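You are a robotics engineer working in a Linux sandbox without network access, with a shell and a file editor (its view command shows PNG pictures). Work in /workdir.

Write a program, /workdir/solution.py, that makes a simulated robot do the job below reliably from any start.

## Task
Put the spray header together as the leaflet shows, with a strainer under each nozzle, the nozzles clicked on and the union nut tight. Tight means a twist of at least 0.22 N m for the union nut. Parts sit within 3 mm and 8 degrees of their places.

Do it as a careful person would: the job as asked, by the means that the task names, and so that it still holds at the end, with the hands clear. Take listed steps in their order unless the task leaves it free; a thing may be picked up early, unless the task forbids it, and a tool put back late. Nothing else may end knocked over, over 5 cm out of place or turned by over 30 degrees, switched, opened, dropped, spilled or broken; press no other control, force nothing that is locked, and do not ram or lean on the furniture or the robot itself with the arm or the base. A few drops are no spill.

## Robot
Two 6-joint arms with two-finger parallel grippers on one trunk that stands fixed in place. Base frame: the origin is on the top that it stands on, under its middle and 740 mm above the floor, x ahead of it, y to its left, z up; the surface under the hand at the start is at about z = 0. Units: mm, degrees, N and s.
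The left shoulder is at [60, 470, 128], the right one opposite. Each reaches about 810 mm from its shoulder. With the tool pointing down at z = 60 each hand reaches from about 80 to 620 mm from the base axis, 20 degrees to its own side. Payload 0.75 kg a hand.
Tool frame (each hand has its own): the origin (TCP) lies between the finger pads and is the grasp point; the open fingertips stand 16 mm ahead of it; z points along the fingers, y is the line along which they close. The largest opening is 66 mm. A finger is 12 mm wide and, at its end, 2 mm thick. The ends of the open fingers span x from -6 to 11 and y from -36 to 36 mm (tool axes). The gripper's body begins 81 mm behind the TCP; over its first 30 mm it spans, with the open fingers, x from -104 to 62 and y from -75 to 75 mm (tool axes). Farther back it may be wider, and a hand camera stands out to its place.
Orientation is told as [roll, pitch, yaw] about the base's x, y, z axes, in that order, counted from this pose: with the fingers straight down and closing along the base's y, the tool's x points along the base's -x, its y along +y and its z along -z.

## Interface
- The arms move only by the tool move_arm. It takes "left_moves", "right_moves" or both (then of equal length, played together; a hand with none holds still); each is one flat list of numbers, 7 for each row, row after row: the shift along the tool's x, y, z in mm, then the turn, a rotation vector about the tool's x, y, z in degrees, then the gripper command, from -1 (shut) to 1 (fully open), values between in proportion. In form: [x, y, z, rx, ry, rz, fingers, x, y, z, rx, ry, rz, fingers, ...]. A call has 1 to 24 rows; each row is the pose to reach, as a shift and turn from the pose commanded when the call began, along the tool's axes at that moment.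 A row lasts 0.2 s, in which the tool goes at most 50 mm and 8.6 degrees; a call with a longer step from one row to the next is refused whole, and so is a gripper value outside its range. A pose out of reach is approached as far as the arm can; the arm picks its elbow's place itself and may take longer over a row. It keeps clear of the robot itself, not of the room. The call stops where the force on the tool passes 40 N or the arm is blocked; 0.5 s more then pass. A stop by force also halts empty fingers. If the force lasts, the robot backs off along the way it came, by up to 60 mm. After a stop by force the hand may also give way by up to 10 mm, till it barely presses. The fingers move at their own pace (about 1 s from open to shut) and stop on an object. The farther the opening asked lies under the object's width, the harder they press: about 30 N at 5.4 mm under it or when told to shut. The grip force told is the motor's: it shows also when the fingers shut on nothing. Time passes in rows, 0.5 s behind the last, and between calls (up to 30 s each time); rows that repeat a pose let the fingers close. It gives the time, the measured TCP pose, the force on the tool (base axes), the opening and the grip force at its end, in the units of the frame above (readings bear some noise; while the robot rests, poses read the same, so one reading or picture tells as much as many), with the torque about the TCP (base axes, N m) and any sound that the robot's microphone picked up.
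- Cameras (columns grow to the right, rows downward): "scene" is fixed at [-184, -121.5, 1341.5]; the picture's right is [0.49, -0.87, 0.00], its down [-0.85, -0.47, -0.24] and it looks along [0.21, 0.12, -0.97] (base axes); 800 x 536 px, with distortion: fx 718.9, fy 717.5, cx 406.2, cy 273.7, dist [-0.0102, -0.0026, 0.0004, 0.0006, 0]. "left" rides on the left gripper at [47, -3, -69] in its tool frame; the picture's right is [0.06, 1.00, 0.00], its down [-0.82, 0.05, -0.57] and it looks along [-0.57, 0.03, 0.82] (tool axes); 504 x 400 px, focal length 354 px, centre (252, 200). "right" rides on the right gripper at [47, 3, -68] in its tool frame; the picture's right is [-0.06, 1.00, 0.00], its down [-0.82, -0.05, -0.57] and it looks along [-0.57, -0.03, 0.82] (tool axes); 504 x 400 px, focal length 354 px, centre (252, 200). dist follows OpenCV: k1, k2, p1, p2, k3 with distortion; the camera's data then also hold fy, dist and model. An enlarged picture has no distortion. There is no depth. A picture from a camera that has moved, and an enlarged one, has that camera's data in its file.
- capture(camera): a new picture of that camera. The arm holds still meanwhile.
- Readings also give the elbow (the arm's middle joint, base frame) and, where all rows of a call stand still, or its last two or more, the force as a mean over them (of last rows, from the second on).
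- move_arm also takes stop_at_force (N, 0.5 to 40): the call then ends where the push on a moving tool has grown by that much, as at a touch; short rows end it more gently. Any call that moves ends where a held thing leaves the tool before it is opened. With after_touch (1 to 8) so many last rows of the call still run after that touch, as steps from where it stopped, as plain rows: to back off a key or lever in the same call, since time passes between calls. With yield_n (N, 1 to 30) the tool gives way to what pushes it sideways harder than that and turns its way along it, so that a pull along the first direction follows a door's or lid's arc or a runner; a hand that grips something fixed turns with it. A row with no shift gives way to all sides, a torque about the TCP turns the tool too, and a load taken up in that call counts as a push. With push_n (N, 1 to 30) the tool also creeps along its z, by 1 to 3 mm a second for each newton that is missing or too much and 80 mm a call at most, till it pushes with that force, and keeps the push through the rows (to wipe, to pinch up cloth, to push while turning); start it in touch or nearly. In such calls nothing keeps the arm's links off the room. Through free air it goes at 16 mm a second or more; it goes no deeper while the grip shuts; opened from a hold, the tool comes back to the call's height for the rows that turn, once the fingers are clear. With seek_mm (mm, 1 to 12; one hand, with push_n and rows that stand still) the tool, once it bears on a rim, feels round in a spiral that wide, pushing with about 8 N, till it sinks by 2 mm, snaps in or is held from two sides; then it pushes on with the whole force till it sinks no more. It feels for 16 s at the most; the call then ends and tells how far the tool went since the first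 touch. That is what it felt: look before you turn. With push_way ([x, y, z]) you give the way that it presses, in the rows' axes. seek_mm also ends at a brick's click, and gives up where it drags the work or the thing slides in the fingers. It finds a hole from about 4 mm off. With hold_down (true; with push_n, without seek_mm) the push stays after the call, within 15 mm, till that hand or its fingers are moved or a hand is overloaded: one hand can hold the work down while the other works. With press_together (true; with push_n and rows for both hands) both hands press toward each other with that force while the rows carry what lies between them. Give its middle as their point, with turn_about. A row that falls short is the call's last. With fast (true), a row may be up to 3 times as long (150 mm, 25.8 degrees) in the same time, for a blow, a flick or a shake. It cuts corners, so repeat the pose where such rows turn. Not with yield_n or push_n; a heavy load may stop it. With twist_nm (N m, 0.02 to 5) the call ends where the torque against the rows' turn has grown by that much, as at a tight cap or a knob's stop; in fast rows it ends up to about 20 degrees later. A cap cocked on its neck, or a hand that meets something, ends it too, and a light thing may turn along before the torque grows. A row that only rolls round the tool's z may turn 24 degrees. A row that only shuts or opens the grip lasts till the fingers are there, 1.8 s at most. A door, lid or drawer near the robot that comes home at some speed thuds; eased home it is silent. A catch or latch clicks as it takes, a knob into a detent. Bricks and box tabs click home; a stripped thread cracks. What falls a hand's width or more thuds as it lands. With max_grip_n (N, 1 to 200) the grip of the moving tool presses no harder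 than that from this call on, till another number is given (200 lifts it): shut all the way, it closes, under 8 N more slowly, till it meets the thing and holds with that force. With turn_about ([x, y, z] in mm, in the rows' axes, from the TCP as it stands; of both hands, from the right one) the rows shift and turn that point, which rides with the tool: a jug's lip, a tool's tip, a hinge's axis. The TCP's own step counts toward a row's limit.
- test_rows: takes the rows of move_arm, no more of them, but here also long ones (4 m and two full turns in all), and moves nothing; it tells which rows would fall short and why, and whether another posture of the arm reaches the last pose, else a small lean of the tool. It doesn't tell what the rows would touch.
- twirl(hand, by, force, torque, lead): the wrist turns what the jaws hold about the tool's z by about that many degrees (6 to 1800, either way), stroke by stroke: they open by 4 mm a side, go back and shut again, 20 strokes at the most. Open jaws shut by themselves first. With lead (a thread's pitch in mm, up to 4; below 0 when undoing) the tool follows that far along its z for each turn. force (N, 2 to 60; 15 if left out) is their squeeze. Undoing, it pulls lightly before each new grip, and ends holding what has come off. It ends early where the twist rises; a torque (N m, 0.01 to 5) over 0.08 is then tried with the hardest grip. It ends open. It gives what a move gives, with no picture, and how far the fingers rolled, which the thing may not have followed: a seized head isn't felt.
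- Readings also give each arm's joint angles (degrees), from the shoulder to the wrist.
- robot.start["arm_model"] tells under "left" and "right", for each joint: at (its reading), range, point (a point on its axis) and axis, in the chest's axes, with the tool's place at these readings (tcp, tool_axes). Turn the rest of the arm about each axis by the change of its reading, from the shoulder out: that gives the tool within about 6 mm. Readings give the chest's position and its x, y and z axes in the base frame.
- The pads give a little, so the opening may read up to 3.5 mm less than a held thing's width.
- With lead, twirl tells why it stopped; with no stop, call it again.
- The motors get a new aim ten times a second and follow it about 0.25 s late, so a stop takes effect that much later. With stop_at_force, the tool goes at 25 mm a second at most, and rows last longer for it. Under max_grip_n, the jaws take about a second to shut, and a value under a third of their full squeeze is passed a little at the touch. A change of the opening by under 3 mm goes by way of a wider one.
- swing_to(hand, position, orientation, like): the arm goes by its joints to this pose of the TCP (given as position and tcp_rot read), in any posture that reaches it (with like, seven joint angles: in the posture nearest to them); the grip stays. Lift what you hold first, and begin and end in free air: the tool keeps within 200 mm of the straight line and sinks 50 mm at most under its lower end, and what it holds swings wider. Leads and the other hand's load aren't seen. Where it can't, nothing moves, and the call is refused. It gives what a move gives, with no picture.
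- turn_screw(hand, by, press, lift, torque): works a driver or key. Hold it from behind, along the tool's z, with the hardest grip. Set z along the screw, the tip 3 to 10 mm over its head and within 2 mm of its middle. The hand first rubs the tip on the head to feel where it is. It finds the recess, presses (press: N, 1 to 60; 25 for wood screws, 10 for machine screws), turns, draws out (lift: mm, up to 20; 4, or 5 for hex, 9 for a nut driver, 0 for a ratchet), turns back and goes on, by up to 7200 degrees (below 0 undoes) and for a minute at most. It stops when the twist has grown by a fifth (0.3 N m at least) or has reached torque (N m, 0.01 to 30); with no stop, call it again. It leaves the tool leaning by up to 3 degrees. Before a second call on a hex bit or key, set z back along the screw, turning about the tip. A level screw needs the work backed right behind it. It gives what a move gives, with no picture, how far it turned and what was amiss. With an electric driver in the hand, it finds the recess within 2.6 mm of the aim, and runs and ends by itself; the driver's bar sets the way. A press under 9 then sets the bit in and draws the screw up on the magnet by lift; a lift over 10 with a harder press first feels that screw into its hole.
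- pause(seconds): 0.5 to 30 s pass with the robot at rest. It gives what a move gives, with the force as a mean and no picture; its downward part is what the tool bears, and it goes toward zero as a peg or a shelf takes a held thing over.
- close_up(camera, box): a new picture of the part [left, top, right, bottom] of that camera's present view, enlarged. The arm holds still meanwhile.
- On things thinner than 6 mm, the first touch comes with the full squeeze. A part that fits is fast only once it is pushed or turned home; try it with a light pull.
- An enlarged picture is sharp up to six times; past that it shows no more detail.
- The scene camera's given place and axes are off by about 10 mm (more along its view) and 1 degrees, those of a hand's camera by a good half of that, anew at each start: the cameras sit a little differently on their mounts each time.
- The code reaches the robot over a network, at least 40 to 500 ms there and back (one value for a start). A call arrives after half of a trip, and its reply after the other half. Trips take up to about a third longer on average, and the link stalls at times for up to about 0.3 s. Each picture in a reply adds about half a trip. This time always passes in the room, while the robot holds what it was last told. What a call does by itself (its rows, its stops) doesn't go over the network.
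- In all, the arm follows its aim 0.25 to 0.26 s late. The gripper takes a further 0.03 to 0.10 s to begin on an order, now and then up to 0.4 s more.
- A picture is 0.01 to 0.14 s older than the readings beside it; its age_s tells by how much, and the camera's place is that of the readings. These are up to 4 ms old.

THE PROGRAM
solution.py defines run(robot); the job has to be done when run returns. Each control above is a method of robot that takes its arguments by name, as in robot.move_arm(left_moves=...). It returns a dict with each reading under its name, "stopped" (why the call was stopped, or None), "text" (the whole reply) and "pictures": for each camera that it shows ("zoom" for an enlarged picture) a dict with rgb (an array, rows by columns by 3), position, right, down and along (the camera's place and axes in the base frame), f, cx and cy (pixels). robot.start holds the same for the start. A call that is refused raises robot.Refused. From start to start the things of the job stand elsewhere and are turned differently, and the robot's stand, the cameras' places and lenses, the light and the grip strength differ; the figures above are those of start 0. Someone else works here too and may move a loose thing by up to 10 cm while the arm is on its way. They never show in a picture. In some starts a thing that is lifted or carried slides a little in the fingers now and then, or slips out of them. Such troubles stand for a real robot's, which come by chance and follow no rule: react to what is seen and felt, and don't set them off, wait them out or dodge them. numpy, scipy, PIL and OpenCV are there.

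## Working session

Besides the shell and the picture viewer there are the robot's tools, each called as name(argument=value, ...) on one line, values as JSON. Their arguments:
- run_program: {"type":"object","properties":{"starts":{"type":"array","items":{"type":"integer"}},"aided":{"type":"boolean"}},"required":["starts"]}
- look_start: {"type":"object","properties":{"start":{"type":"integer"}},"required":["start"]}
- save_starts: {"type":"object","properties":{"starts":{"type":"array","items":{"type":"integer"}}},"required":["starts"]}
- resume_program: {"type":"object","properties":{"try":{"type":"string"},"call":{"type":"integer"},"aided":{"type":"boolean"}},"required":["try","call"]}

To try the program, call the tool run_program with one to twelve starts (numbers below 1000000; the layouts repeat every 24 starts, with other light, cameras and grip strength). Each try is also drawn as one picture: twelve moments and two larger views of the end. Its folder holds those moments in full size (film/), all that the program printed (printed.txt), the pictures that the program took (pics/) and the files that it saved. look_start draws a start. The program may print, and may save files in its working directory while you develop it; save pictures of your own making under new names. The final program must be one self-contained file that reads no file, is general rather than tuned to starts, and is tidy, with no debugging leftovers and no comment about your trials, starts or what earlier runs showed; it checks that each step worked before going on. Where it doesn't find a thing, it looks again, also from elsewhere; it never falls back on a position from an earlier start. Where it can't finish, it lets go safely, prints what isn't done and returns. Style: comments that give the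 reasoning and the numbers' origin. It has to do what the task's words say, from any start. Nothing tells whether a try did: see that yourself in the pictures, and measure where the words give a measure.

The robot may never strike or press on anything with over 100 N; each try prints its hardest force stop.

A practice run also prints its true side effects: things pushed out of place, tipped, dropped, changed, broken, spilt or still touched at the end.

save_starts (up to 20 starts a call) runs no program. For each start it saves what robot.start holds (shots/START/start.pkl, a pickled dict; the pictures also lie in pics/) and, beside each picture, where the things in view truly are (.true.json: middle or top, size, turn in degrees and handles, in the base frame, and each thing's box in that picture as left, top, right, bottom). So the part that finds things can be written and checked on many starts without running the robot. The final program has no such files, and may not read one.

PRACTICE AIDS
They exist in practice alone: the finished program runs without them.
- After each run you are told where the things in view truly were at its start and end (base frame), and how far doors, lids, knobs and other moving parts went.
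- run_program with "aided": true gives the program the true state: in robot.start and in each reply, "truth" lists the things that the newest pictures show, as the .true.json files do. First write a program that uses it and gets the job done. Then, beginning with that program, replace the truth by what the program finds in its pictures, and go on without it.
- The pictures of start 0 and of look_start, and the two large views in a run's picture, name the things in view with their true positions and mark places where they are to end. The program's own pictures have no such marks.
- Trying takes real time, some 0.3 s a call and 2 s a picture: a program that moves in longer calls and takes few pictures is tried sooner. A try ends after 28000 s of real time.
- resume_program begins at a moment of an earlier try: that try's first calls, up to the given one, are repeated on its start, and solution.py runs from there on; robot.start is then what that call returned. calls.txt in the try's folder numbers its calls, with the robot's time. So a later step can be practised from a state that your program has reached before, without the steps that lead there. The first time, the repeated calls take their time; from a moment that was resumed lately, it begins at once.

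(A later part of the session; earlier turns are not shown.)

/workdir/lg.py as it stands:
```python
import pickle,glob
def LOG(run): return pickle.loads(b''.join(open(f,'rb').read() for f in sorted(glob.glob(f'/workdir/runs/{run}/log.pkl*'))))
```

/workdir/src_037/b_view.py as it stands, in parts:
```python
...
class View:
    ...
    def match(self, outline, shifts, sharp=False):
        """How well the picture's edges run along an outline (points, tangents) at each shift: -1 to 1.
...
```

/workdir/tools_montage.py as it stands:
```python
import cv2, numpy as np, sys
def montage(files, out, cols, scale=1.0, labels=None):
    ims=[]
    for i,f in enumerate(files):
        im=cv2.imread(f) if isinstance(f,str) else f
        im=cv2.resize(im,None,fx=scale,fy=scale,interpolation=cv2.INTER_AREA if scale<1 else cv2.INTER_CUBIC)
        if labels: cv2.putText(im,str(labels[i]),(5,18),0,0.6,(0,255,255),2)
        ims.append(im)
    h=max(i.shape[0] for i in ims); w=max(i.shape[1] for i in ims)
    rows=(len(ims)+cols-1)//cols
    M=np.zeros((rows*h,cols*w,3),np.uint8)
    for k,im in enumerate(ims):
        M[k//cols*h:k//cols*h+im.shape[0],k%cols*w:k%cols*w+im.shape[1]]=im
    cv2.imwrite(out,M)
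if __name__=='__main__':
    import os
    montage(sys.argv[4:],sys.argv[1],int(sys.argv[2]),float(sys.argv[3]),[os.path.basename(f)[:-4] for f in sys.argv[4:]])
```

```bash
cd /workdir; grep -n -A12 "pick blue" runs/037_start1855/notes.txt | sed -n 25,42p | cut -c1-220; cat > tmp/a.py <<'E'
import sys; sys.path.insert(0,'/workdir')
from lg import LOG
L=LOG('037_start1855')
for name,k,d in L[-60:]:
    if name in('capture','close_up'): print(d['n'],name,k.get('camera'),[(t['name'],t['centre'],t['tilt']) for t in d.get('truth',[])][:20])
print(L[-1][0],L[-1][2].get('truth'))
E
python3 tmp/a.py | cut -c1-900
```

```text
155-[593 1031] fit 3 0 [126.12  22.06  34.71   0.     0.    82.35] 0.92 [ 0.05 -0.2   0.  ]
156-[594 1031]   held [ 0.18 -0.   10.71] 0 0.88 [0.88 0.88 0.88 0.88 0.88] [-0.77 -0.02 -0.39  0.74]
157-[599 1041]   over [-0.03  0.3  27.47 -0.15 -0.15] [('red nozzle', [118.0, -96.0, 17.0], 0, [0.0, 33.0], 107.0)]
158-[604 1049]   seat 12.33 False [('red nozzle', [118.0, -96.0, 17.0], 0, [0.0, 33.0], 107.0)]
159-[607 1053] fit 3 1 [125.99  21.29  34.33   0.     0.74  82.35] 0.75 [ 0.42 -0.21  0.  ]
160-[608 1053]   held [-0.73 -0.02 10.32] 0.74 0.85 [0.85 0.85 0.85 0.85 0.85] [ 0.03 -0.01 -0.05 -0.11]
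161-[613 1063]   over [ 0.4  -0.07 26.83 -0.05 -0.15] [('red nozzle', [118.0, -96.0, 17.0], 0, [0.0, 33.0], 107.0)]
162-[618 1070]   seat 8.8 False [('red nozzle', [118.0, -96.0, 17.0], 0, [0.0, 33.0], 107.0)]
163-[623 1078]   seat -2.34 True [('red nozzle', [118.0, -96.0, 17.0], 0, [0.0, 33.0], 107.0)]
164-[626 1081]   fitted 0.79 [('red nozzle', [118.0, -96.0, 17.0], 0, [0.0, 33.0], 107.0)]
165:[633 1089] pick blue nozzle right 0 [ 158.27 -271.53   12.      0.      0.     63.65] 0.9 [0.16 1.1  0.  ]
166-[640 1100]   grip 26.3 [-1.26 -0.68 -1.41 -0.06  0.26]
167-[642 1104] fit 2 0 [209.73  19.66  34.58   0.     0.    72.99] 0.92 [ 0.52 -0.52  0.  ]
168-[643 1104]   held [-1.22 -0.   10.58] 0 0.85 [0.85 0.85 0.85 0.85 0.85] [-0.7  -0.03 -0.28  1.05]
169-[647 1112]   over [-0.42  0.07 28.54  0.37 -0.13] [('blue nozzle', [211.0, 18.0, 68.0], 1, [52.0, 85.0], 128.0)]
170-[651 1119]   seat 7.43 False [('blue nozzle', [211.0, 19.0, 47.0], 0, [31.0, 64.0], 128.0)]
171-[658 1129]   seat 0.69 True [('blue nozzle', [211.0, 20.0, 41.0], 4, [23.0, 59.0], 131.0)]
172-[661 1132]   fitted 0.81 [('blue nozzle', [211.0, 20.0, 41.0], 4, [24.0, 59.0], 131.0)]
742 capture right [('spray header', [170.0, 82.0, 20.0], 0), ('jet strainer', [215.0, 199.0, 36.0], 0), ('jet strainer', [214.0, 143.0, 36.0], 0), ('jet strainer', [211.0, 19.0, 36.0], 0), ('jet strainer', [210.0, -37.0, 36.0], 0), ('jet strainer', [132.0, 201.0, 36.0], 0), ('jet strainer', [130.0, 145.0, 36.0], 0), ('jet strainer', [127.0, 21.0, 36.0], 0), ('jet strainer', [126.0, -35.0, 36.0], 0), ('flow restrictor', [171.0, 82.0, 38.0], 0), ('sealing washer', [170.0, 82.0, 44.0], 0), ('hose tail', [171.0, 82.0, 69.0], 0), ('red nozzle', [132.0, 201.0, 41.0], 1), ('blue nozzle', [130.0, 145.0, 41.0], 0), ('blue nozzle', [211.0, 20.0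, 41.0], 3), ('red nozzle', [215.0, 199.0, 42.0], 0)]
751 capture right [('spray header', [170.0, 82.0, 20.0], 0), ('jet strainer', [215.0, 199.0, 36.0], 0), ('jet strainer', [214.0, 143.0, 36.0], 0), ('jet strainer', [211.0, 19.0, 36.0], 0), ('jet strainer', [210.0, -37.0, 36.0], 0), ('jet strainer', [132.0, 201.0, 36.0], 0), ('jet strainer', [130.0, 145.0, 36.0], 0), ('jet strainer', [127.0, 21.0, 36.0], 0), ('jet strainer', [126.0, -35.0, 36.0], 0), ('flow restrictor', [171.0, 82.0, 38.0], 0), ('sealing washer', [170.0, 82.0, 44.0], 0), ('hose tail', [171.0, 82.0, 69.0], 0), ('red nozzle', [132.0, 201.0, 41.0], 1), ('blue nozzle', [130.0, 145.0, 41.0], 0), ('blue nozzle', [211.0, 20.0, 41.0], 3), ('red nozzle', [215.0, 199.0, 42.0], 0)]
752 close_up right [('spray header', [170.0, 82.0, 20.0], 0), ('jet strainer', [215.0, 199.0, 36.0], 0), ('jet strainer', [214.0, 143.0, 36.0], 0), ('jet strainer', [211.0, 19.0, 36.0], 0), ('jet strainer', [210.0, -37.0, 36.0], 0), ('jet strainer', [132.0, 201.0, 36.0], 0), ('jet strainer', [130.0, 145.0, 36.0], 0), ('jet strainer', [127.0, 21.0, 36.0], 0), ('jet strainer', [126.0, -35.0, 36.0], 0), ('flow restrictor', [171.0, 82.0, 38.0], 0), ('sealing washer', [170.0, 82.0, 44.0], 0), ('hose tail', [171.0, 82.0, 69.0], 0), ('red nozzle', [132.0, 201.0, 41.0], 1), ('blue nozzle', [130.0, 145.0, 41.0], 0), ('blue nozzle', [211.0, 20.0, 41.0], 3), ('red nozzle', [215.0, 199.0, 42.0], 0)]
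770 capture right [('spray header', [170.0, 82.0, 20.0], 0), ('jet strainer', [215.0, 199.0, 36.0], 0), ('jet strainer', [214.0, 143.0, 36.0], 0), ('jet strainer', [211.0, 19.0, 36.0], 0), ('jet strainer', [210.0, -37.0, 36.0], 0), ('jet strainer', [132.0, 201.0, 36.0], 0), ('jet strainer', [130.0, 145.0, 36.0], 0), ('jet strainer', [127.0, 21.0, 36.0], 0), ('jet strainer', [126.0, -35.0, 36.0], 0), ('flow restrictor', [171.0, 82.0, 38.0], 0), ('sealing washer', [170.0, 82.0, 44.0], 0), ('hose tail', [171.0, 82.0, 69.0], 0), ('red nozzle', [132.0, 201.0, 41.0], 1), ('blue nozzle', [130.0, 145.0, 41.0], 0), ('blue nozzle', [211.0, 20.0, 41.0], 3), ('red nozzle', [215.0, 199.0, 42.0], 0)]
773 capture left [('spray header', [170.0, 82.0, 20.0], 0), ('jet strainer', [215.0, 199.0, 36.0], 0), ('jet strainer', [214.0, 143.0, 36.0], 0), ('jet strainer', [211.0, 19.0, 36.0], 0), ('jet strainer', [210.0, -37.0, 36.0], 0), ('jet strainer', [132.0, 201.0, 36.0], 0), ('jet strainer', [130.0, 145.0, 36.0], 0), ('jet strainer', [127.0, 21.0, 36.0], 0), ('jet strainer', [126.0, -35.0, 36.0], 0), ('flow restrictor', [171.0, 82.0, 38.0], 0), ('sealing washer', [170.0, 82.0, 44.0], 0), ('hose tail', [171.0, 82.0, 69.0], 0), ('red nozzle', [132.0, 201.0, 41.0], 1), ('blue nozzle', [130.0, 145.0, 41.0], 0), ('blue nozzle', [211.0, 20.0, 41.0], 3), ('red nozzle', [215.0, 199.0, 42.0], 0)]
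776 capture right [('spray header', [170.0, 82.0, 20.0], 0), ('jet strainer', [215.0, 199.0, 36.0], 0), ('jet strainer', [214.0, 143.0, 36.0], 0), ('jet strainer', [211.0, 19.0, 36.0], 0), ('jet strainer', [210.0, -37.0, 36.0], 0), ('jet strainer', [132.0, 201.0, 36.0], 0), ('jet strainer', [130.0, 145.0, 36.0], 0), ('jet strainer', [127.0, 21.0, 36.0], 0), ('jet strainer', [126.0, -35.0, 36.0], 0), ('flow restrictor', [171.0, 82.0, 38.0], 0), ('sealing washer', [170.0, 82.0, 44.0], 0), ('hose tail', [171.0, 82.0, 69.0], 0), ('red nozzle', [132.0, 201.0, 41.0], 1), ('blue nozzle', [130.0, 145.0, 41.0], 0), ('blue nozzle', [211.0, 20.0, 41.0], 3), ('red nozzle', [215.0, 199.0, 42.0], 0)]
779 capture left [('spray header', [170.0, 82.0, 20.0], 0), ('jet strainer', [215.0, 199.0, 36.0], 0), ('jet strainer', [214.0, 143.0, 36.0], 0), ('jet strainer', [211.0, 19.0, 36.0], 0), ('jet strainer', [210.0, -37.0, 36.0], 0), ('jet strainer', [132.0, 201.0, 36.0], 0), ('jet strainer', [130.0, 145.0, 36.0], 0), ('jet strainer', [127.0, 21.0, 36.0], 0), ('jet strainer', [126.0, -35.0, 36.0], 0), ('flow restrictor', [171.0, 82.0, 38.0], 0), ('sealing washer', [170.0, 82.0, 44.0], 0), ('hose tail', [171.0, 82.0, 69.0], 0), ('red nozzle', [132.0, 201.0, 41.0], 1), ('blue nozzle', [130.0, 145.0, 41.0], 0), ('blue nozzle', [211.0, 20.0, 41.0], 3), ('red nozzle', [215.0, 199.0, 42.0], 0)]
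782 capture right [('spray header', [170.0, 82.0, 20.0], 0), ('jet strainer', [215.0, 199.0, 36.0], 0), ('jet strainer', [214.0, 143.0, 36.0], 0), ('jet strainer', [211.0, 19.0, 36.0], 0), ('jet strainer', [210.0, -37.0, 36.0], 0), ('jet strainer', [132.0, 201.0, 36.0], 0), ('jet strainer', [130.0, 145.0, 36.0], 0), ('jet strainer', [127.0, 21.0, 36.0], 0), ('jet strainer', [126.0, -35.0, 36.0], 0), ('flow restrictor', [171.0, 82.0, 38.0], 0), ('sealing washer', [170.0, 82.0, 44.0], 0), ('hose tail', [171.0, 82.0, 69.0], 0), ('red nozzle', [132.0, 201.0, 41.0], 1), ('blue nozzle', [130.0, 145.0, 41.0], 0), ('blue nozzle', [211.0, 20.0, 41.0], 3), ('red nozzle', [215.0, 199.0, 42.0], 0)]
785 capture left [('spray header', [170.0, 82.0, 20.0], 0), ('jet strainer', [215.0, 199.0, 36.0], 0), ('jet strainer', [214.0, 143.0, 36.0], 0), ('jet strainer', [211.0, 19.0, 36.0], 0), ('jet strainer', [210.0, -37.0, 36.0], 0), ('jet strainer', [132.0, 201.0, 36.0], 0), ('jet strainer', [130.0, 145.0, 36.0], 0), ('jet strainer', [127.0, 21.0, 36.0], 0), ('jet strainer', [126.0, -35.0, 36.0], 0), ('flow restrictor', [171.0, 82.0, 38.0], 0), ('sealing washer', [170.0, 82.0, 44.0], 0), ('hose tail', [171.0, 82.0, 69.0], 0), ('red nozzle', [132.0, 201.0, 41.0], 1), ('blue nozzle', [130.0, 145.0, 41.0], 0), ('blue nozzle', [211.0, 20.0, 41.0], 3), ('red nozzle', [215.0, 199.0, 42.0], 0)]
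788 capture right [('spray header', [170.0, 82.0, 20.0], 0), ('jet strainer', [215.0, 199.0, 36.0], 0), ('jet strainer', [214.0, 143.0, 36.0], 0), ('jet strainer', [211.0, 19.0, 36.0], 0), ('jet strainer', [210.0, -37.0, 36.0], 0), ('jet strainer', [132.0, 201.0, 36.0], 0), ('jet strainer', [130.0, 145.0, 36.0], 0), ('jet strainer', [127.0, 21.0, 36.0], 0), ('jet strainer', [126.0, -35.0, 36.0], 0), ('flow restrictor', [171.0, 82.0, 38.0], 0), ('sealing washer', [170.0, 82.0, 44.0], 0), ('hose tail', [171.0, 82.0, 69.0], 0), ('red nozzle', [132.0, 201.0, 41.0], 1), ('blue nozzle', [130.0, 145.0, 41.0], 0), ('blue nozzle', [211.0, 20.0, 41.0], 3), ('red nozzle', [215.0, 199.0, 42.0], 0)]
790 capture right [('spray header', [170.0, 82.0, 20.0], 0), ('jet strainer', [215.0, 199.0, 36.0], 0), ('jet strainer', [214.0, 143.0, 36.0], 0), ('jet strainer', [211.0, 19.0, 36.0], 0), ('jet strainer', [210.0, -37.0, 36.0], 0), ('jet strainer', [132.0, 201.0, 36.0], 0), ('jet strainer', [130.0, 145.0, 36.0], 0), ('jet strainer', [127.0, 21.0, 36.0], 0), ('jet strainer', [126.0, -35.0, 36.0], 0), ('flow restrictor', [171.0, 82.0, 38.0], 0), ('sealing washer', [170.0, 82.0, 44.0], 0), ('hose tail', [171.0, 82.0, 69.0], 0), ('red nozzle', [132.0, 201.0, 41.0], 1), ('blue nozzle', [130.0, 145.0, 41.0], 0), ('blue nozzle', [211.0, 20.0, 41.0], 3), ('red nozzle', [215.0, 199.0, 42.0], 0)]
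791 close_up right [('spray header', [170.0, 82.0, 20.0], 0), ('jet strainer', [215.0, 199.0, 36.0], 0), ('jet strainer', [214.0, 143.0, 36.0], 0), ('jet strainer', [211.0, 19.0, 36.0], 0), ('jet strainer', [210.0, -37.0, 36.0], 0), ('jet strainer', [132.0, 201.0, 36.0], 0), ('jet strainer', [130.0, 145.0, 36.0], 0), ('jet strainer', [127.0, 21.0, 36.0], 0), ('jet strainer', [126.0, -35.0, 36.0], 0), ('flow restrictor', [171.0, 82.0, 38.0], 0), ('sealing washer', [170.0, 82.0, 44.0], 0), ('hose tail', [171.0, 82.0, 69.0], 0), ('red nozzle', [132.0, 201.0, 41.0], 1), ('blue nozzle', [130.0, 145.0, 41.0], 0), ('blue nozzle', [211.0, 20.0, 41.0], 3), ('red nozzle', [215.0, 199.0, 42.0], 0)]
792 close_up right [('spray header', [170.0, 82.0, 20.0], 0), ('jet strainer', [215.0, 199.0, 36.0], 0), ('jet strainer', [214.0, 143.0, 36.0], 0), ('jet strainer', [211.0, 19.0, 36.0], 0), ('jet strainer', [210.0, -37.0, 36.0], 0), ('jet strainer', [132.0, 201.0, 36.0], 0), ('jet strainer', [130.0, 145.0, 36.0], 0), ('jet strainer', [127.0, 21.0, 36.0], 0), ('jet strainer', [126.0, -35.0, 36.0], 0), ('flow restrictor', [171.0, 82.0, 38.0], 0), ('sealing washer', [170.0, 82.0, 44.0], 0), ('hose tail', [171.0, 82.0, 69.0], 0), ('red nozzle', [132.0, 201.0, 41.0], 1), ('blue nozzle', [130.0, 145.0, 41.0], 0), ('blue nozzle', [211.0, 20.0, 41.0], 3), ('red nozzle', [215.0, 199.0, 42.0], 0)]
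793 close_up right [('spray header', [170.0, 82.0, 20.0], 0), ('jet strainer', [215.0, 199.0, 36.0], 0), ('jet strainer', [214.0, 143.0, 36.0], 0), ('jet strainer', [211.0, 19.0, 36.0], 0), ('jet strainer', [210.0, -37.0, 36.0], 0), ('jet strainer', [132.0, 201.0, 36.0], 0), ('jet strainer', [130.0, 145.0, 36.0], 0), ('jet strainer', [127.0, 21.0, 36.0], 0), ('jet strainer', [126.0, -35.0, 36.0], 0), ('flow restrictor', [171.0, 82.0, 38.0], 0), ('sealing washer', [170.0, 82.0, 44.0], 0), ('hose tail', [171.0, 82.0, 69.0], 0), ('red nozzle', [132.0, 201.0, 41.0], 1), ('blue nozzle', [130.0, 145.0, 41.0], 0), ('blue nozzle', [211.0, 20.0, 41.0], 3), ('red nozzle', [215.0, 199.0, 42.0], 0)]
794 close_up right [('spray header', [170.0, 82.0, 20.0], 0), ('jet strainer', [215.0, 199.0, 36.0], 0), ('jet strainer', [214.0, 143.0, 36.0], 0), ('jet strainer', [211.0, 19.0, 36.0], 0), ('jet strainer', [210.0, -37.0, 36.0], 0), ('jet strainer', [132.0, 201.0, 36.0], 0), ('jet strainer', [130.0, 145.0, 36.0], 0), ('jet strainer', [127.0, 21.0, 36.0], 0), ('jet strainer', [126.0, -35.0, 36.0], 0), ('flow restrictor', [171.0, 82.0, 38.0], 0), ('sealing washer', [170.0, 82.0, 44.0], 0), ('hose tail', [171.0, 82.0, 69.0], 0), ('red nozzle', [132.0, 201.0, 41.0], 1), ('blue nozzle', [130.0, 145.0, 41.0], 0), ('blue nozzle', [211.0, 20.0, 41.0], 3), ('red nozzle', [215.0, 199.0, 42.0], 0)]
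795 close_up right [('spray header', [170.0, 82.0, 20.0], 0), ('jet strainer', [215.0, 199.0, 36.0], 0), ('jet strainer', [214.0, 143.0, 36.0], 0), ('jet strainer', [211.0, 19.0, 36.0], 0), ('jet strainer', [210.0, -37.0, 36.0], 0), ('jet strainer', [132.0, 201.0, 36.0], 0), ('jet strainer', [130.0, 145.0, 36.0], 0), ('jet strainer', [127.0, 21.0, 36.0], 0), ('jet strainer', [126.0, -35.0, 36.0], 0), ('flow restrictor', [171.0, 82.0, 38.0], 0), ('sealing washer', [170.0, 82.0, 44.0], 0), ('hose tail', [171.0, 82.0, 69.0], 0), ('red nozzle', [132.0, 201.0, 41.0], 1), ('blue nozzle', [130.0, 145.0, 41.0], 0), ('blue nozzle', [211.0, 20.0, 41.0], 3), ('red nozzle', [215.0, 199.0, 42.0], 0)]
796 close_up right [('spray header', [170.0, 82.0, 20.0], 0), ('jet strainer', [215.0, 199.0, 36.0], 0), ('jet strainer', [214.0, 143.0, 36.0], 0), ('jet strainer', [211.0, 19.0, 36.0], 0), ('jet strainer', [210.0, -37.0, 36.0], 0), ('jet strainer', [132.0, 201.0, 36.0], 0), ('jet strainer', [130.0, 145.0, 36.0], 0), ('jet strainer', [127.0, 21.0, 36.0], 0), ('jet strainer', [126.0, -35.0, 36.0], 0), ('flow restrictor', [171.0, 82.0, 38.0], 0), ('sealing washer', [170.0, 82.0, 44.0], 0), ('hose tail', [171.0, 82.0, 69.0], 0), ('red nozzle', [132.0, 201.0, 41.0], 1), ('blue nozzle', [130.0, 145.0, 41.0], 0), ('blue nozzle', [211.0, 20.0, 41.0], 3), ('red nozzle', [215.0, 199.0, 42.0], 0)]
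797 close_up right [('spray header', [170.0, 82.0, 20.0], 0), ('jet strainer', [215.0, 199.0, 36.0], 0), ('jet strainer', [214.0, 143.0, 36.0], 0), ('jet strainer', [211.0, 19.0, 36.0], 0), ('jet strainer', [210.0, -37.0, 36.0], 0), ('jet strainer', [132.0, 201.0, 36.0], 0), ('jet strainer', [130.0, 145.0, 36.0], 0), ('jet strainer', [127.0, 21.0, 36.0], 0), ('jet strainer', [126.0, -35.0, 36.0], 0), ('flow restrictor', [171.0, 82.0, 38.0], 0), ('sealing washer', [170.0, 82.0, 44.0], 0), ('hose tail', [171.0, 82.0, 69.0], 0), ('red nozzle', [132.0, 201.0, 41.0], 1), ('blue nozzle', [130.0, 145.0, 41.0], 0), ('blue nozzle', [211.0, 20.0, 41.0], 3), ('red nozzle', [215.0, 199.0, 42.0], 0)]
798 close_up right [('spray header', [170.0, 82.0, 20.0], 0), ('jet strainer', [215.0, 199.0, 36.0], 0), ('jet strainer', [214.0, 143.0, 36.0], 0), ('jet strainer', [211.0, 19.0, 36.0], 0), ('jet strainer', [210.0, -37.0, 36.0], 0), ('jet strainer', [132.0, 201.0, 36.0], 0), ('jet strainer', [130.0, 145.0, 36.0], 0), ('jet strainer', [127.0, 21.0, 36.0], 0), ('jet strainer', [126.0, -35.0, 36.0], 0), ('flow restrictor', [171.0, 82.0, 38.0], 0), ('sealing washer', [170.0, 82.0, 44.0], 0), ('hose tail', [171.0, 82.0, 69.0], 0), ('red nozzle', [132.0, 201.0, 41.0], 1), ('blue nozzle', [130.0, 145.0, 41.0], 0), ('blue nozzle', [211.0, 20.0, 41.0], 3), ('red nozzle', [215.0, 199.0, 42.0], 0)]
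799 close_up right [('spray header', [170.0, 82.0, 20.0], 0), ('jet strainer', [215.0, 199.0, 36.0], 0), ('jet strainer', [214.0, 143.0, 36.0], 0), ('jet strainer', [211.0, 19.0, 36.0], 0), ('jet strainer', [210.0, -37.0, 36.0], 0), ('jet strainer', [132.0, 201.0, 36.0], 0), ('jet strainer', [130.0, 145.0, 36.0], 0), ('jet strainer', [127.0, 21.0, 36.0], 0), ('jet strainer', [126.0, -35.0, 36.0], 0), ('flow restrictor', [171.0, 82.0, 38.0], 0), ('sealing washer', [170.0, 82.0, 44.0], 0), ('hose tail', [171.0, 82.0, 69.0], 0), ('red nozzle', [132.0, 201.0, 41.0], 1), ('blue nozzle', [130.0, 145.0, 41.0], 0), ('blue nozzle', [211.0, 20.0, 41.0], 3), ('red nozzle', [215.0, 199.0, 42.0], 0)]
move_arm [{'name': 'spray header', 'centre': [170.0, 82.0, 20.0], 'size': [280.0, 114.0, 40.0], 'yaw': -91.0, 'tilt': 0, 'foot_top_z': [0.0, 40.0]}, {'name': 'jet strainer', 'centre': [215.0, 199.0, 36.0], 'size': [12.0, 12.0, 24.0], 'yaw': 7.0, 'tilt': 0, 'foot_top_z': [24.0, 48.0]}, {'name': 'jet strainer', 'centre': [214.0, 143.0, 36.0], 'size': [12.0, 12.0, 24.0], 'yaw': -8.0, 'tilt': 0, 'foot_top_z': [24.0, 48.0]}, {'name': 'jet strainer', 'centre': [211.0, 19.0, 36.0], 'size': [12.0, 12.0, 24.0], 'yaw': 48.0, 'tilt': 0, 'foot_top_z': [24.0, 48.0]}, {'name': 'jet strainer', 'centre': [210.0, -37.0, 36.0], 'size': [12.0, 12.0, 24.0], 'yaw': 64.0, 'tilt': 0, 'foot_top_z': [24.0, 48.0]}, {'name': 'jet strainer', 'centre': [132.0, 201.0, 36.0], 'size': [12.0, 12.0, 24.0], 'yaw': 5.0, 'tilt': 0, 'foot_top_z': [24.0, 48.0]}, {'name': 'jet strainer', 'centre': [130.0, 145.0, 36.0], 'size':
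```

```bash
cd /workdir; cat > dev/nz2.py <<'E'
import sys,re,ast,glob
import numpy as np
rows=[]
for run in sys.argv[1:]:
    cur=None
    for l in open(f'{run}/notes.txt'):
        m=re.match(r'\[(\d+) \d+\] pick (.*?) (left|right) (\S+) ',l)
        if m: cur=dict(run=run[5:],n=m[1],hand=m[3],slant=int(m[4]),seats=[],nz='nozzle' in m[2],tr=[])
        if not cur or not cur['nz']: continue
        m=re.match(r'\[(\d+) \d+\] fit (\d) (\d) \[(.*?)\] (\S+) \[(.*?)\]',l)
        if m:
            p=np.array(m[4].split(),float); cur['p']=p; s=np.array([60,470 if cur['hand']=='left' else -470]); cur['d']=np.linalg.norm(p[:2]-s)
            cur['rel']=(p[5]-np.degrees(np.arctan2(*(p[:2]-s)[::-1]))+180)%360-180
        m=re.match(r'\[(\d+) \d+\]   seat (\S+) (\S+) (\[.*\])',l)
        if m:
            t=ast.literal_eval(m[4]); ok=t and np.hypot(*(np.array(t[0][1][:2])-cur['p'][:2]))<16 and t[0][1][2]>35
            cur['seats'].append('%.1f%s(%s)'%(float(m[2]),'*'*(m[3]=='True'),t[0][2] if ok else '?'))
        m=re.match(r'\[(\d+) \d+\]   fitted (\S+) (\[.*\])',l)
        if m:
            t=ast.literal_eval(m[3]); ok=t and np.hypot(*(np.array(t[0][1][:2])-cur['p'][:2]))<16 and t[0][1][2]>35
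            cur['tilt']=t[0][2] if ok else None; rows.append(cur); cur=None
for r in sorted(rows,key=lambda r:(abs(r['slant']),r['d'])): print(r['run'],r['n'],r['hand'][0],r['slant'],'d=%.0f rel=%.0f'%(r['d'],r['rel']),' '.join(r['seats']),'->',r['tilt'])
E
python3 dev/nz2.py runs/037_*
```

```text
037_start6302 828 l 0 d=250 rel=-0 7.5(1) 1.1*(2) -> 2
037_start24486 708 l 0 d=265 rel=-0 6.2(2) -0.9*(2) -> 2
037_start13338 799 l 0 d=269 rel=0 6.6(4) 0.4*(4) -> 4
037_start6302 718 l 0 d=288 rel=-0 6.7(0) 1.2*(0) -> 0
037_start1226 944 l 0 d=294 rel=-0 7.1(1) 0.1*(1) -> 1
037_start13338 771 l 0 d=311 rel=0 8.2(1) -0.5*(1) -> 1
037_start24486 540 l 0 d=315 rel=-0 6.9(1) -1.1*(1) -> 1
037_start2968 752 l 0 d=325 rel=0 8.5(1) 0.9*(1) -> 1
037_start7997 739 l 0 d=332 rel=0 11.2(4) 6.7(1) 0.6*(1) -> 1
037_start96035 632 l 0 d=335 rel=-0 6.8(5) -1.6*(0) -> 0
037_start24486 598 l 0 d=358 rel=-30 6.1(1) -1.1*(3) -> 3
037_start2968 781 l 0 d=368 rel=0 7.3(2) 1.1*(2) -> 2
037_start7997 812 l 0 d=377 rel=-30 8.3(1) 0.8*(1) -> 1
037_start1226 831 l 0 d=381 rel=-15 12.4(1) 6.1(1) -2.4*(1) -> 1
037_start720017 728 r 0 d=386 rel=0 8.8(?) -1.3*(?) -> None
037_start720017 694 r 0 d=416 rel=0 7.1(?) -1.0*(?) -> None
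037_start2968 811 r 0 d=420 rel=-0 7.7(?) -0.4*(?) -> None
037_start96035 718 r 0 d=426 rel=0 7.1(?) -1.2*(?) -> None
037_start21852 824 r 0 d=435 rel=-0 7.4(2) 1.1*(1) -> 1
037_start1226 1003 r 0 d=436 rel=-0 8.9(?) -1.5*(?) -> None
037_start168039 728 r 0 d=436 rel=-0 7.8(?) -0.4*(?) -> None
037_start1855 714 r 0 d=439 rel=0 8.6(?) -1.0*(?) -> None
037_start720017 603 r 0 d=441 rel=0 8.7(?) -0.9*(?) -> None
037_start2968 840 r 0 d=444 rel=-0 8.3(?) 0.1*(?) -> None
037_start360013 779 r 0 d=446 rel=-0 7.4(?) -1.3*(?) -> None
037_start21852 856 r 0 d=450 rel=-0 6.7(?) 0.9*(?) -> None
037_start96035 687 r 0 d=454 rel=0 6.3(1) -1.4*(6) -> 5
037_start1226 1033 r 0 d=457 rel=-0 7.4(?) -0.1*(?) -> None
037_start720017 571 r 0 d=468 rel=15 7.5(0) -2.9*(1) -> 0
037_start7997 983 r 0 d=475 rel=-0 12.7(1) 6.3(2) 1.1*(1) -> 1
037_start2968 692 r 0 d=476 rel=0 6.3(0) 0.4*(1) -> 1
037_start168039 603 r 0 d=476 rel=-0 6.2(0) -2.5*(0) -> 0
037_start96035 588 r 0 d=479 rel=-0 12.0(?) 6.5(?) -2.4*(?) -> None
037_start13338 856 r 0 d=482 rel=0 8.6(?) -1.1*(?) -> None
037_start24486 762 r 0 d=484 rel=0 6.7(?) -2.0*(?) -> None
037_start6302 915 r 0 d=486 rel=0 6.6(?) -1.9*(?) -> None
037_start21852 670 r 0 d=491 rel=0 12.2(0) 12.7(1) 7.0(1) -1.2*(1) -> 0
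037_start1226 875 r 0 d=491 rel=0 8.4(?) 0.4*(?) -> None
037_start360013 753 r 0 d=493 rel=0 5.8(?) -2.4*(?) -> None
037_start360013 672 r 0 d=493 rel=-0 5.7(?) 0.6*(?) -> None
037_start168039 701 r 0 d=495 rel=15 8.8(0) -1.1*(4) -> 4
037_start1855 584 r 0 d=496 rel=0 12.3(?) 8.8(?) -2.3*(?) -> None
037_start2968 720 r 0 d=497 rel=15 6.9(?) -2.6*(?) -> None
037_start7997 1019 r 0 d=501 rel=0 6.9(?) 1.3*(?) -> None
037_start21852 733 r 0 d=504 rel=-0 8.7(3) 1.2*(2) -> 2
037_start24486 793 r 0 d=505 rel=0 8.1(2) -4.3*(3) -> 3
037_start96035 557 r 0 d=507 rel=15 7.3(?) -1.3*(?) -> None
037_start1226 901 r 0 d=509 rel=-0 13.2(?) 8.8(?) -2.1*(?) -> None
037_start1855 633 r 0 d=512 rel=-0 7.4(0) 0.7*(4) -> 4
037_start6302 886 r 0 d=515 rel=0 7.2(?) -0.7*(?) -> None
037_start13338 828 r 0 d=520 rel=45 8.3(?) 0.3*(?) -> None
037_start7997 842 r 0 d=529 rel=-60 6.7(?) 2.3*(?) -> None
037_start168039 565 r 0 d=533 rel=-90 5.5(?) -4.2*(?) -> None
037_start13338 742 r 0 d=535 rel=120 6.7(0) -2.3*(2) -> 2
037_start360013 642 r 0 d=538 rel=-60 8.2(?) -1.0*(?) -> None
037_start24486 626 r 0 d=541 rel=-15 8.8(0) -2.0*(1) -> None
037_start6302 859 l -12 d=232 rel=-0 7.6(2) 1.1*(3) -> 3
037_start1855 664 l -12 d=277 rel=-0 8.3(1) 1.0*(1) -> 1
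037_start7997 903 l -12 d=283 rel=0 6.0(?) 0.0*(?) -> None
037_start360013 705 l -12 d=284 rel=0 6.8(1) -1.8*(1) -> 1
037_start360013 726 l -12 d=285 rel=-0 8.5(1) 0.8*(1) -> 1
037_start21852 767 l 12 d=288 rel=0 7.8(1) -0.3*(0) -> 0
037_start1855 689 l -12 d=309 rel=-0 6.7(0) 0.3*(0) -> 0
037_start1855 494 l -12 d=330 rel=-0 13.0(1) 13.1(1) 7.6(0) -0.3*(0) -> 0
037_start1226 972 l 12 d=334 rel=-0 6.8(1) -0.5*(1) -> 1
037_start1226 684 l -12 d=345 rel=-0 7.5(0) 1.2*(1) -> 1
037_start13338 635 l -12 d=361 rel=-15 7.2(1) -0.4*(3) -> 3
037_start1855 742 r 12 d=461 rel=-0 6.4(?) -1.2*(?) -> None
037_start6302 783 r -12 d=539 rel=-0 11.9(?) 8.0(?) -1.1*(?) -> None
037_start24486 665 r -12 d=557 rel=0 10.6(0) 6.4(0) -3.0*(0) -> 0
037_start720017 528 r -12 d=562 rel=-0 10.4(1) 7.2(0) -3.6*(7) -> 6
037_start6302 747 r -12 d=566 rel=0 8.2(0) -4.8*(1) -> 1
037_start13338 706 r -12 d=568 rel=0 8.3(?) -7.2*(?) -> None
037_start168039 535 r -12 d=582 rel=30 8.3(?) -1.7*(?) -> None
037_start720017 498 r -12 d=584 rel=0 8.1(?) -3.1*(?) -> None
037_start360013 613 r 12 d=607 rel=-150 8.6(2) -3.4*(3) -> 3
037_start6302 660 l 22 d=304 rel=30 6.5(?) 1.6*(?) -> None
037_start96035 656 l -22 d=304 rel=-0 8.1(?) -2.9*(?) -> None
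037_start168039 629 l -22 d=304 rel=0 7.8(0) 0.9(10) -> 8
037_start168039 676 l -22 d=317 rel=0 8.2(?) -2.4*(?) -> None
037_start24486 735 l -22 d=318 rel=-0 5.9(1) -3.3*(1) -> 1
037_start13338 661 l -22 d=327 rel=0 12.8(?) 7.1(?) -0.8*(?) -> None
037_start21852 794 l -22 d=328 rel=0 8.6(1) 0.5*(1) -> 1
037_start7997 953 l -22 d=334 rel=-45 8.8(1) 0.1*(1) -> 1
037_start360013 554 l 22 d=341 rel=-45 12.0(1) 12.1(1) 11.9(2) -0.0*(1) -> 1
037_start96035 490 l -22 d=385 rel=-0 7.3(2) 0.7*(2) -> 2
037_start7997 870 r -22 d=554 rel=0 8.7(?) 1.9*(?) -> None
037_start2968 560 r -22 d=599 rel=-45 12.3(2) 12.3(1) 12.8(1) 1.6*(4) -> 4
037_start96035 523 r -22 d=600 rel=-45 8.7(4) -2.2*(4) -> 4
037_start21852 603 r -22 d=615 rel=-0 8.6(?) 0.4*(?) -> None
037_start2968 616 r -22 d=616 rel=15 12.7(?) 8.9(?) -2.1(?) -> None
037_start720017 665 r -22 d=620 rel=0 7.6(2) -0.9*(1) -> 1
037_start21852 636 r -22 d=626 rel=15 8.0(0) 0.7*(0) -> 0
037_start168039 500 r -22 d=628 rel=-30 8.9(0) -1.8*(1) -> 1
037_start1855 552 r 22 d=632 rel=165 9.0(?) -2.6*(?) -> None
037_start720017 632 r -22 d=638 rel=0 6.3(1) -1.4*(2) -> 2
```

```bash
cd /workdir; cat dev/off.py; cat dev/t1.py
```

```text
import sys; sys.path[:0]=['/workdir']; from lg import LOG
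import sys,glob,pickle,os; sys.path[:0]=['/workdir']
from tools_montage import montage
exec(''.join(open(f).read() for f in sorted(glob.glob('/workdir/src/*.py'))))
np.set_printoptions(precision=2,suppress=True,linewidth=200)
def note(*a): print(*a)
class R_:
    class Refused(Exception): pass
def load(run,lo=0,hi=10**9):
    L=LOG(run); r=R_(); r.start=L[0][2]
    arms={h:Arm(r,h) for h in('left','right')}; V=[]
    cal=[o['cal'] for _,_,o in L if o.get('cal')][-1]
    for h,a in arms.items(): a.errors=cal[h][0]
    for n,(nm,k,o) in enumerate(L):
        for h,a in arms.items():
            if h+'_position' in o and (n+3>=lo and n<=hi): a.take(o)
        if nm in('capture','close_up') and k['camera']!='scene' and lo<=n<=hi:
            p=dict(list(o['pictures'].values())[0]); p['rgb']=cv2.imdecode(p['rgb'],1); a=arms[k['camera']]; a.width=o['cal'][a.hand][1]
            v=View(a,p); v.n=n; v.truth=o.get('truth'); V.append(v)
    return arms,V,L
def draw(v,outs=(),s=1,box=None,col=(0,0,255)):
    im=v.rgb[:,:,::-1]; o=np.zeros(2)
    if box is not None: im=im[box[1]:box[3],box[0]:box[2]]; o=np.array(box[:2])
    im=cv2.resize(im,None,fx=s,fy=s,interpolation=cv2.INTER_CUBIC)
    for P in outs:
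        for u in (v.pixels(P)-o+.5)*s-.5: cv2.circle(im,tuple(int(x*16) for x in u),8,col,-1,cv2.LINE_AA,4)
    return im
exec(open('/workdir/dev/off.py').read())
run,lo,hi,h=sys.argv[1],int(sys.argv[2]),int(sys.argv[3]),sys.argv[4]
arms,V,L=load(run,10**6); a=arms[h]; last=None
for nm,k,o in L[1:]:
    if lo<=o['n']<=hi and 'time' in o:
        a.take(o); p=a.pose()
        if last is not None and h+'_moves' in k:
            r=np.array(k[h+'_moves'][-7:]); P,R,_=a.chain(q0); qq=a.solve(P+R@r[:3],R@turn(r[3:6]),q0,False)
            print(o['n'],len(k[h+'_moves'])//7,'asked',R@r[:3],'went',(p-last)[:3],'dq asked',qq-q0,'went',a.q-q0,o[h+'_wrist_force'],p[:3].round(1))
        last,q0=p,a.q
```

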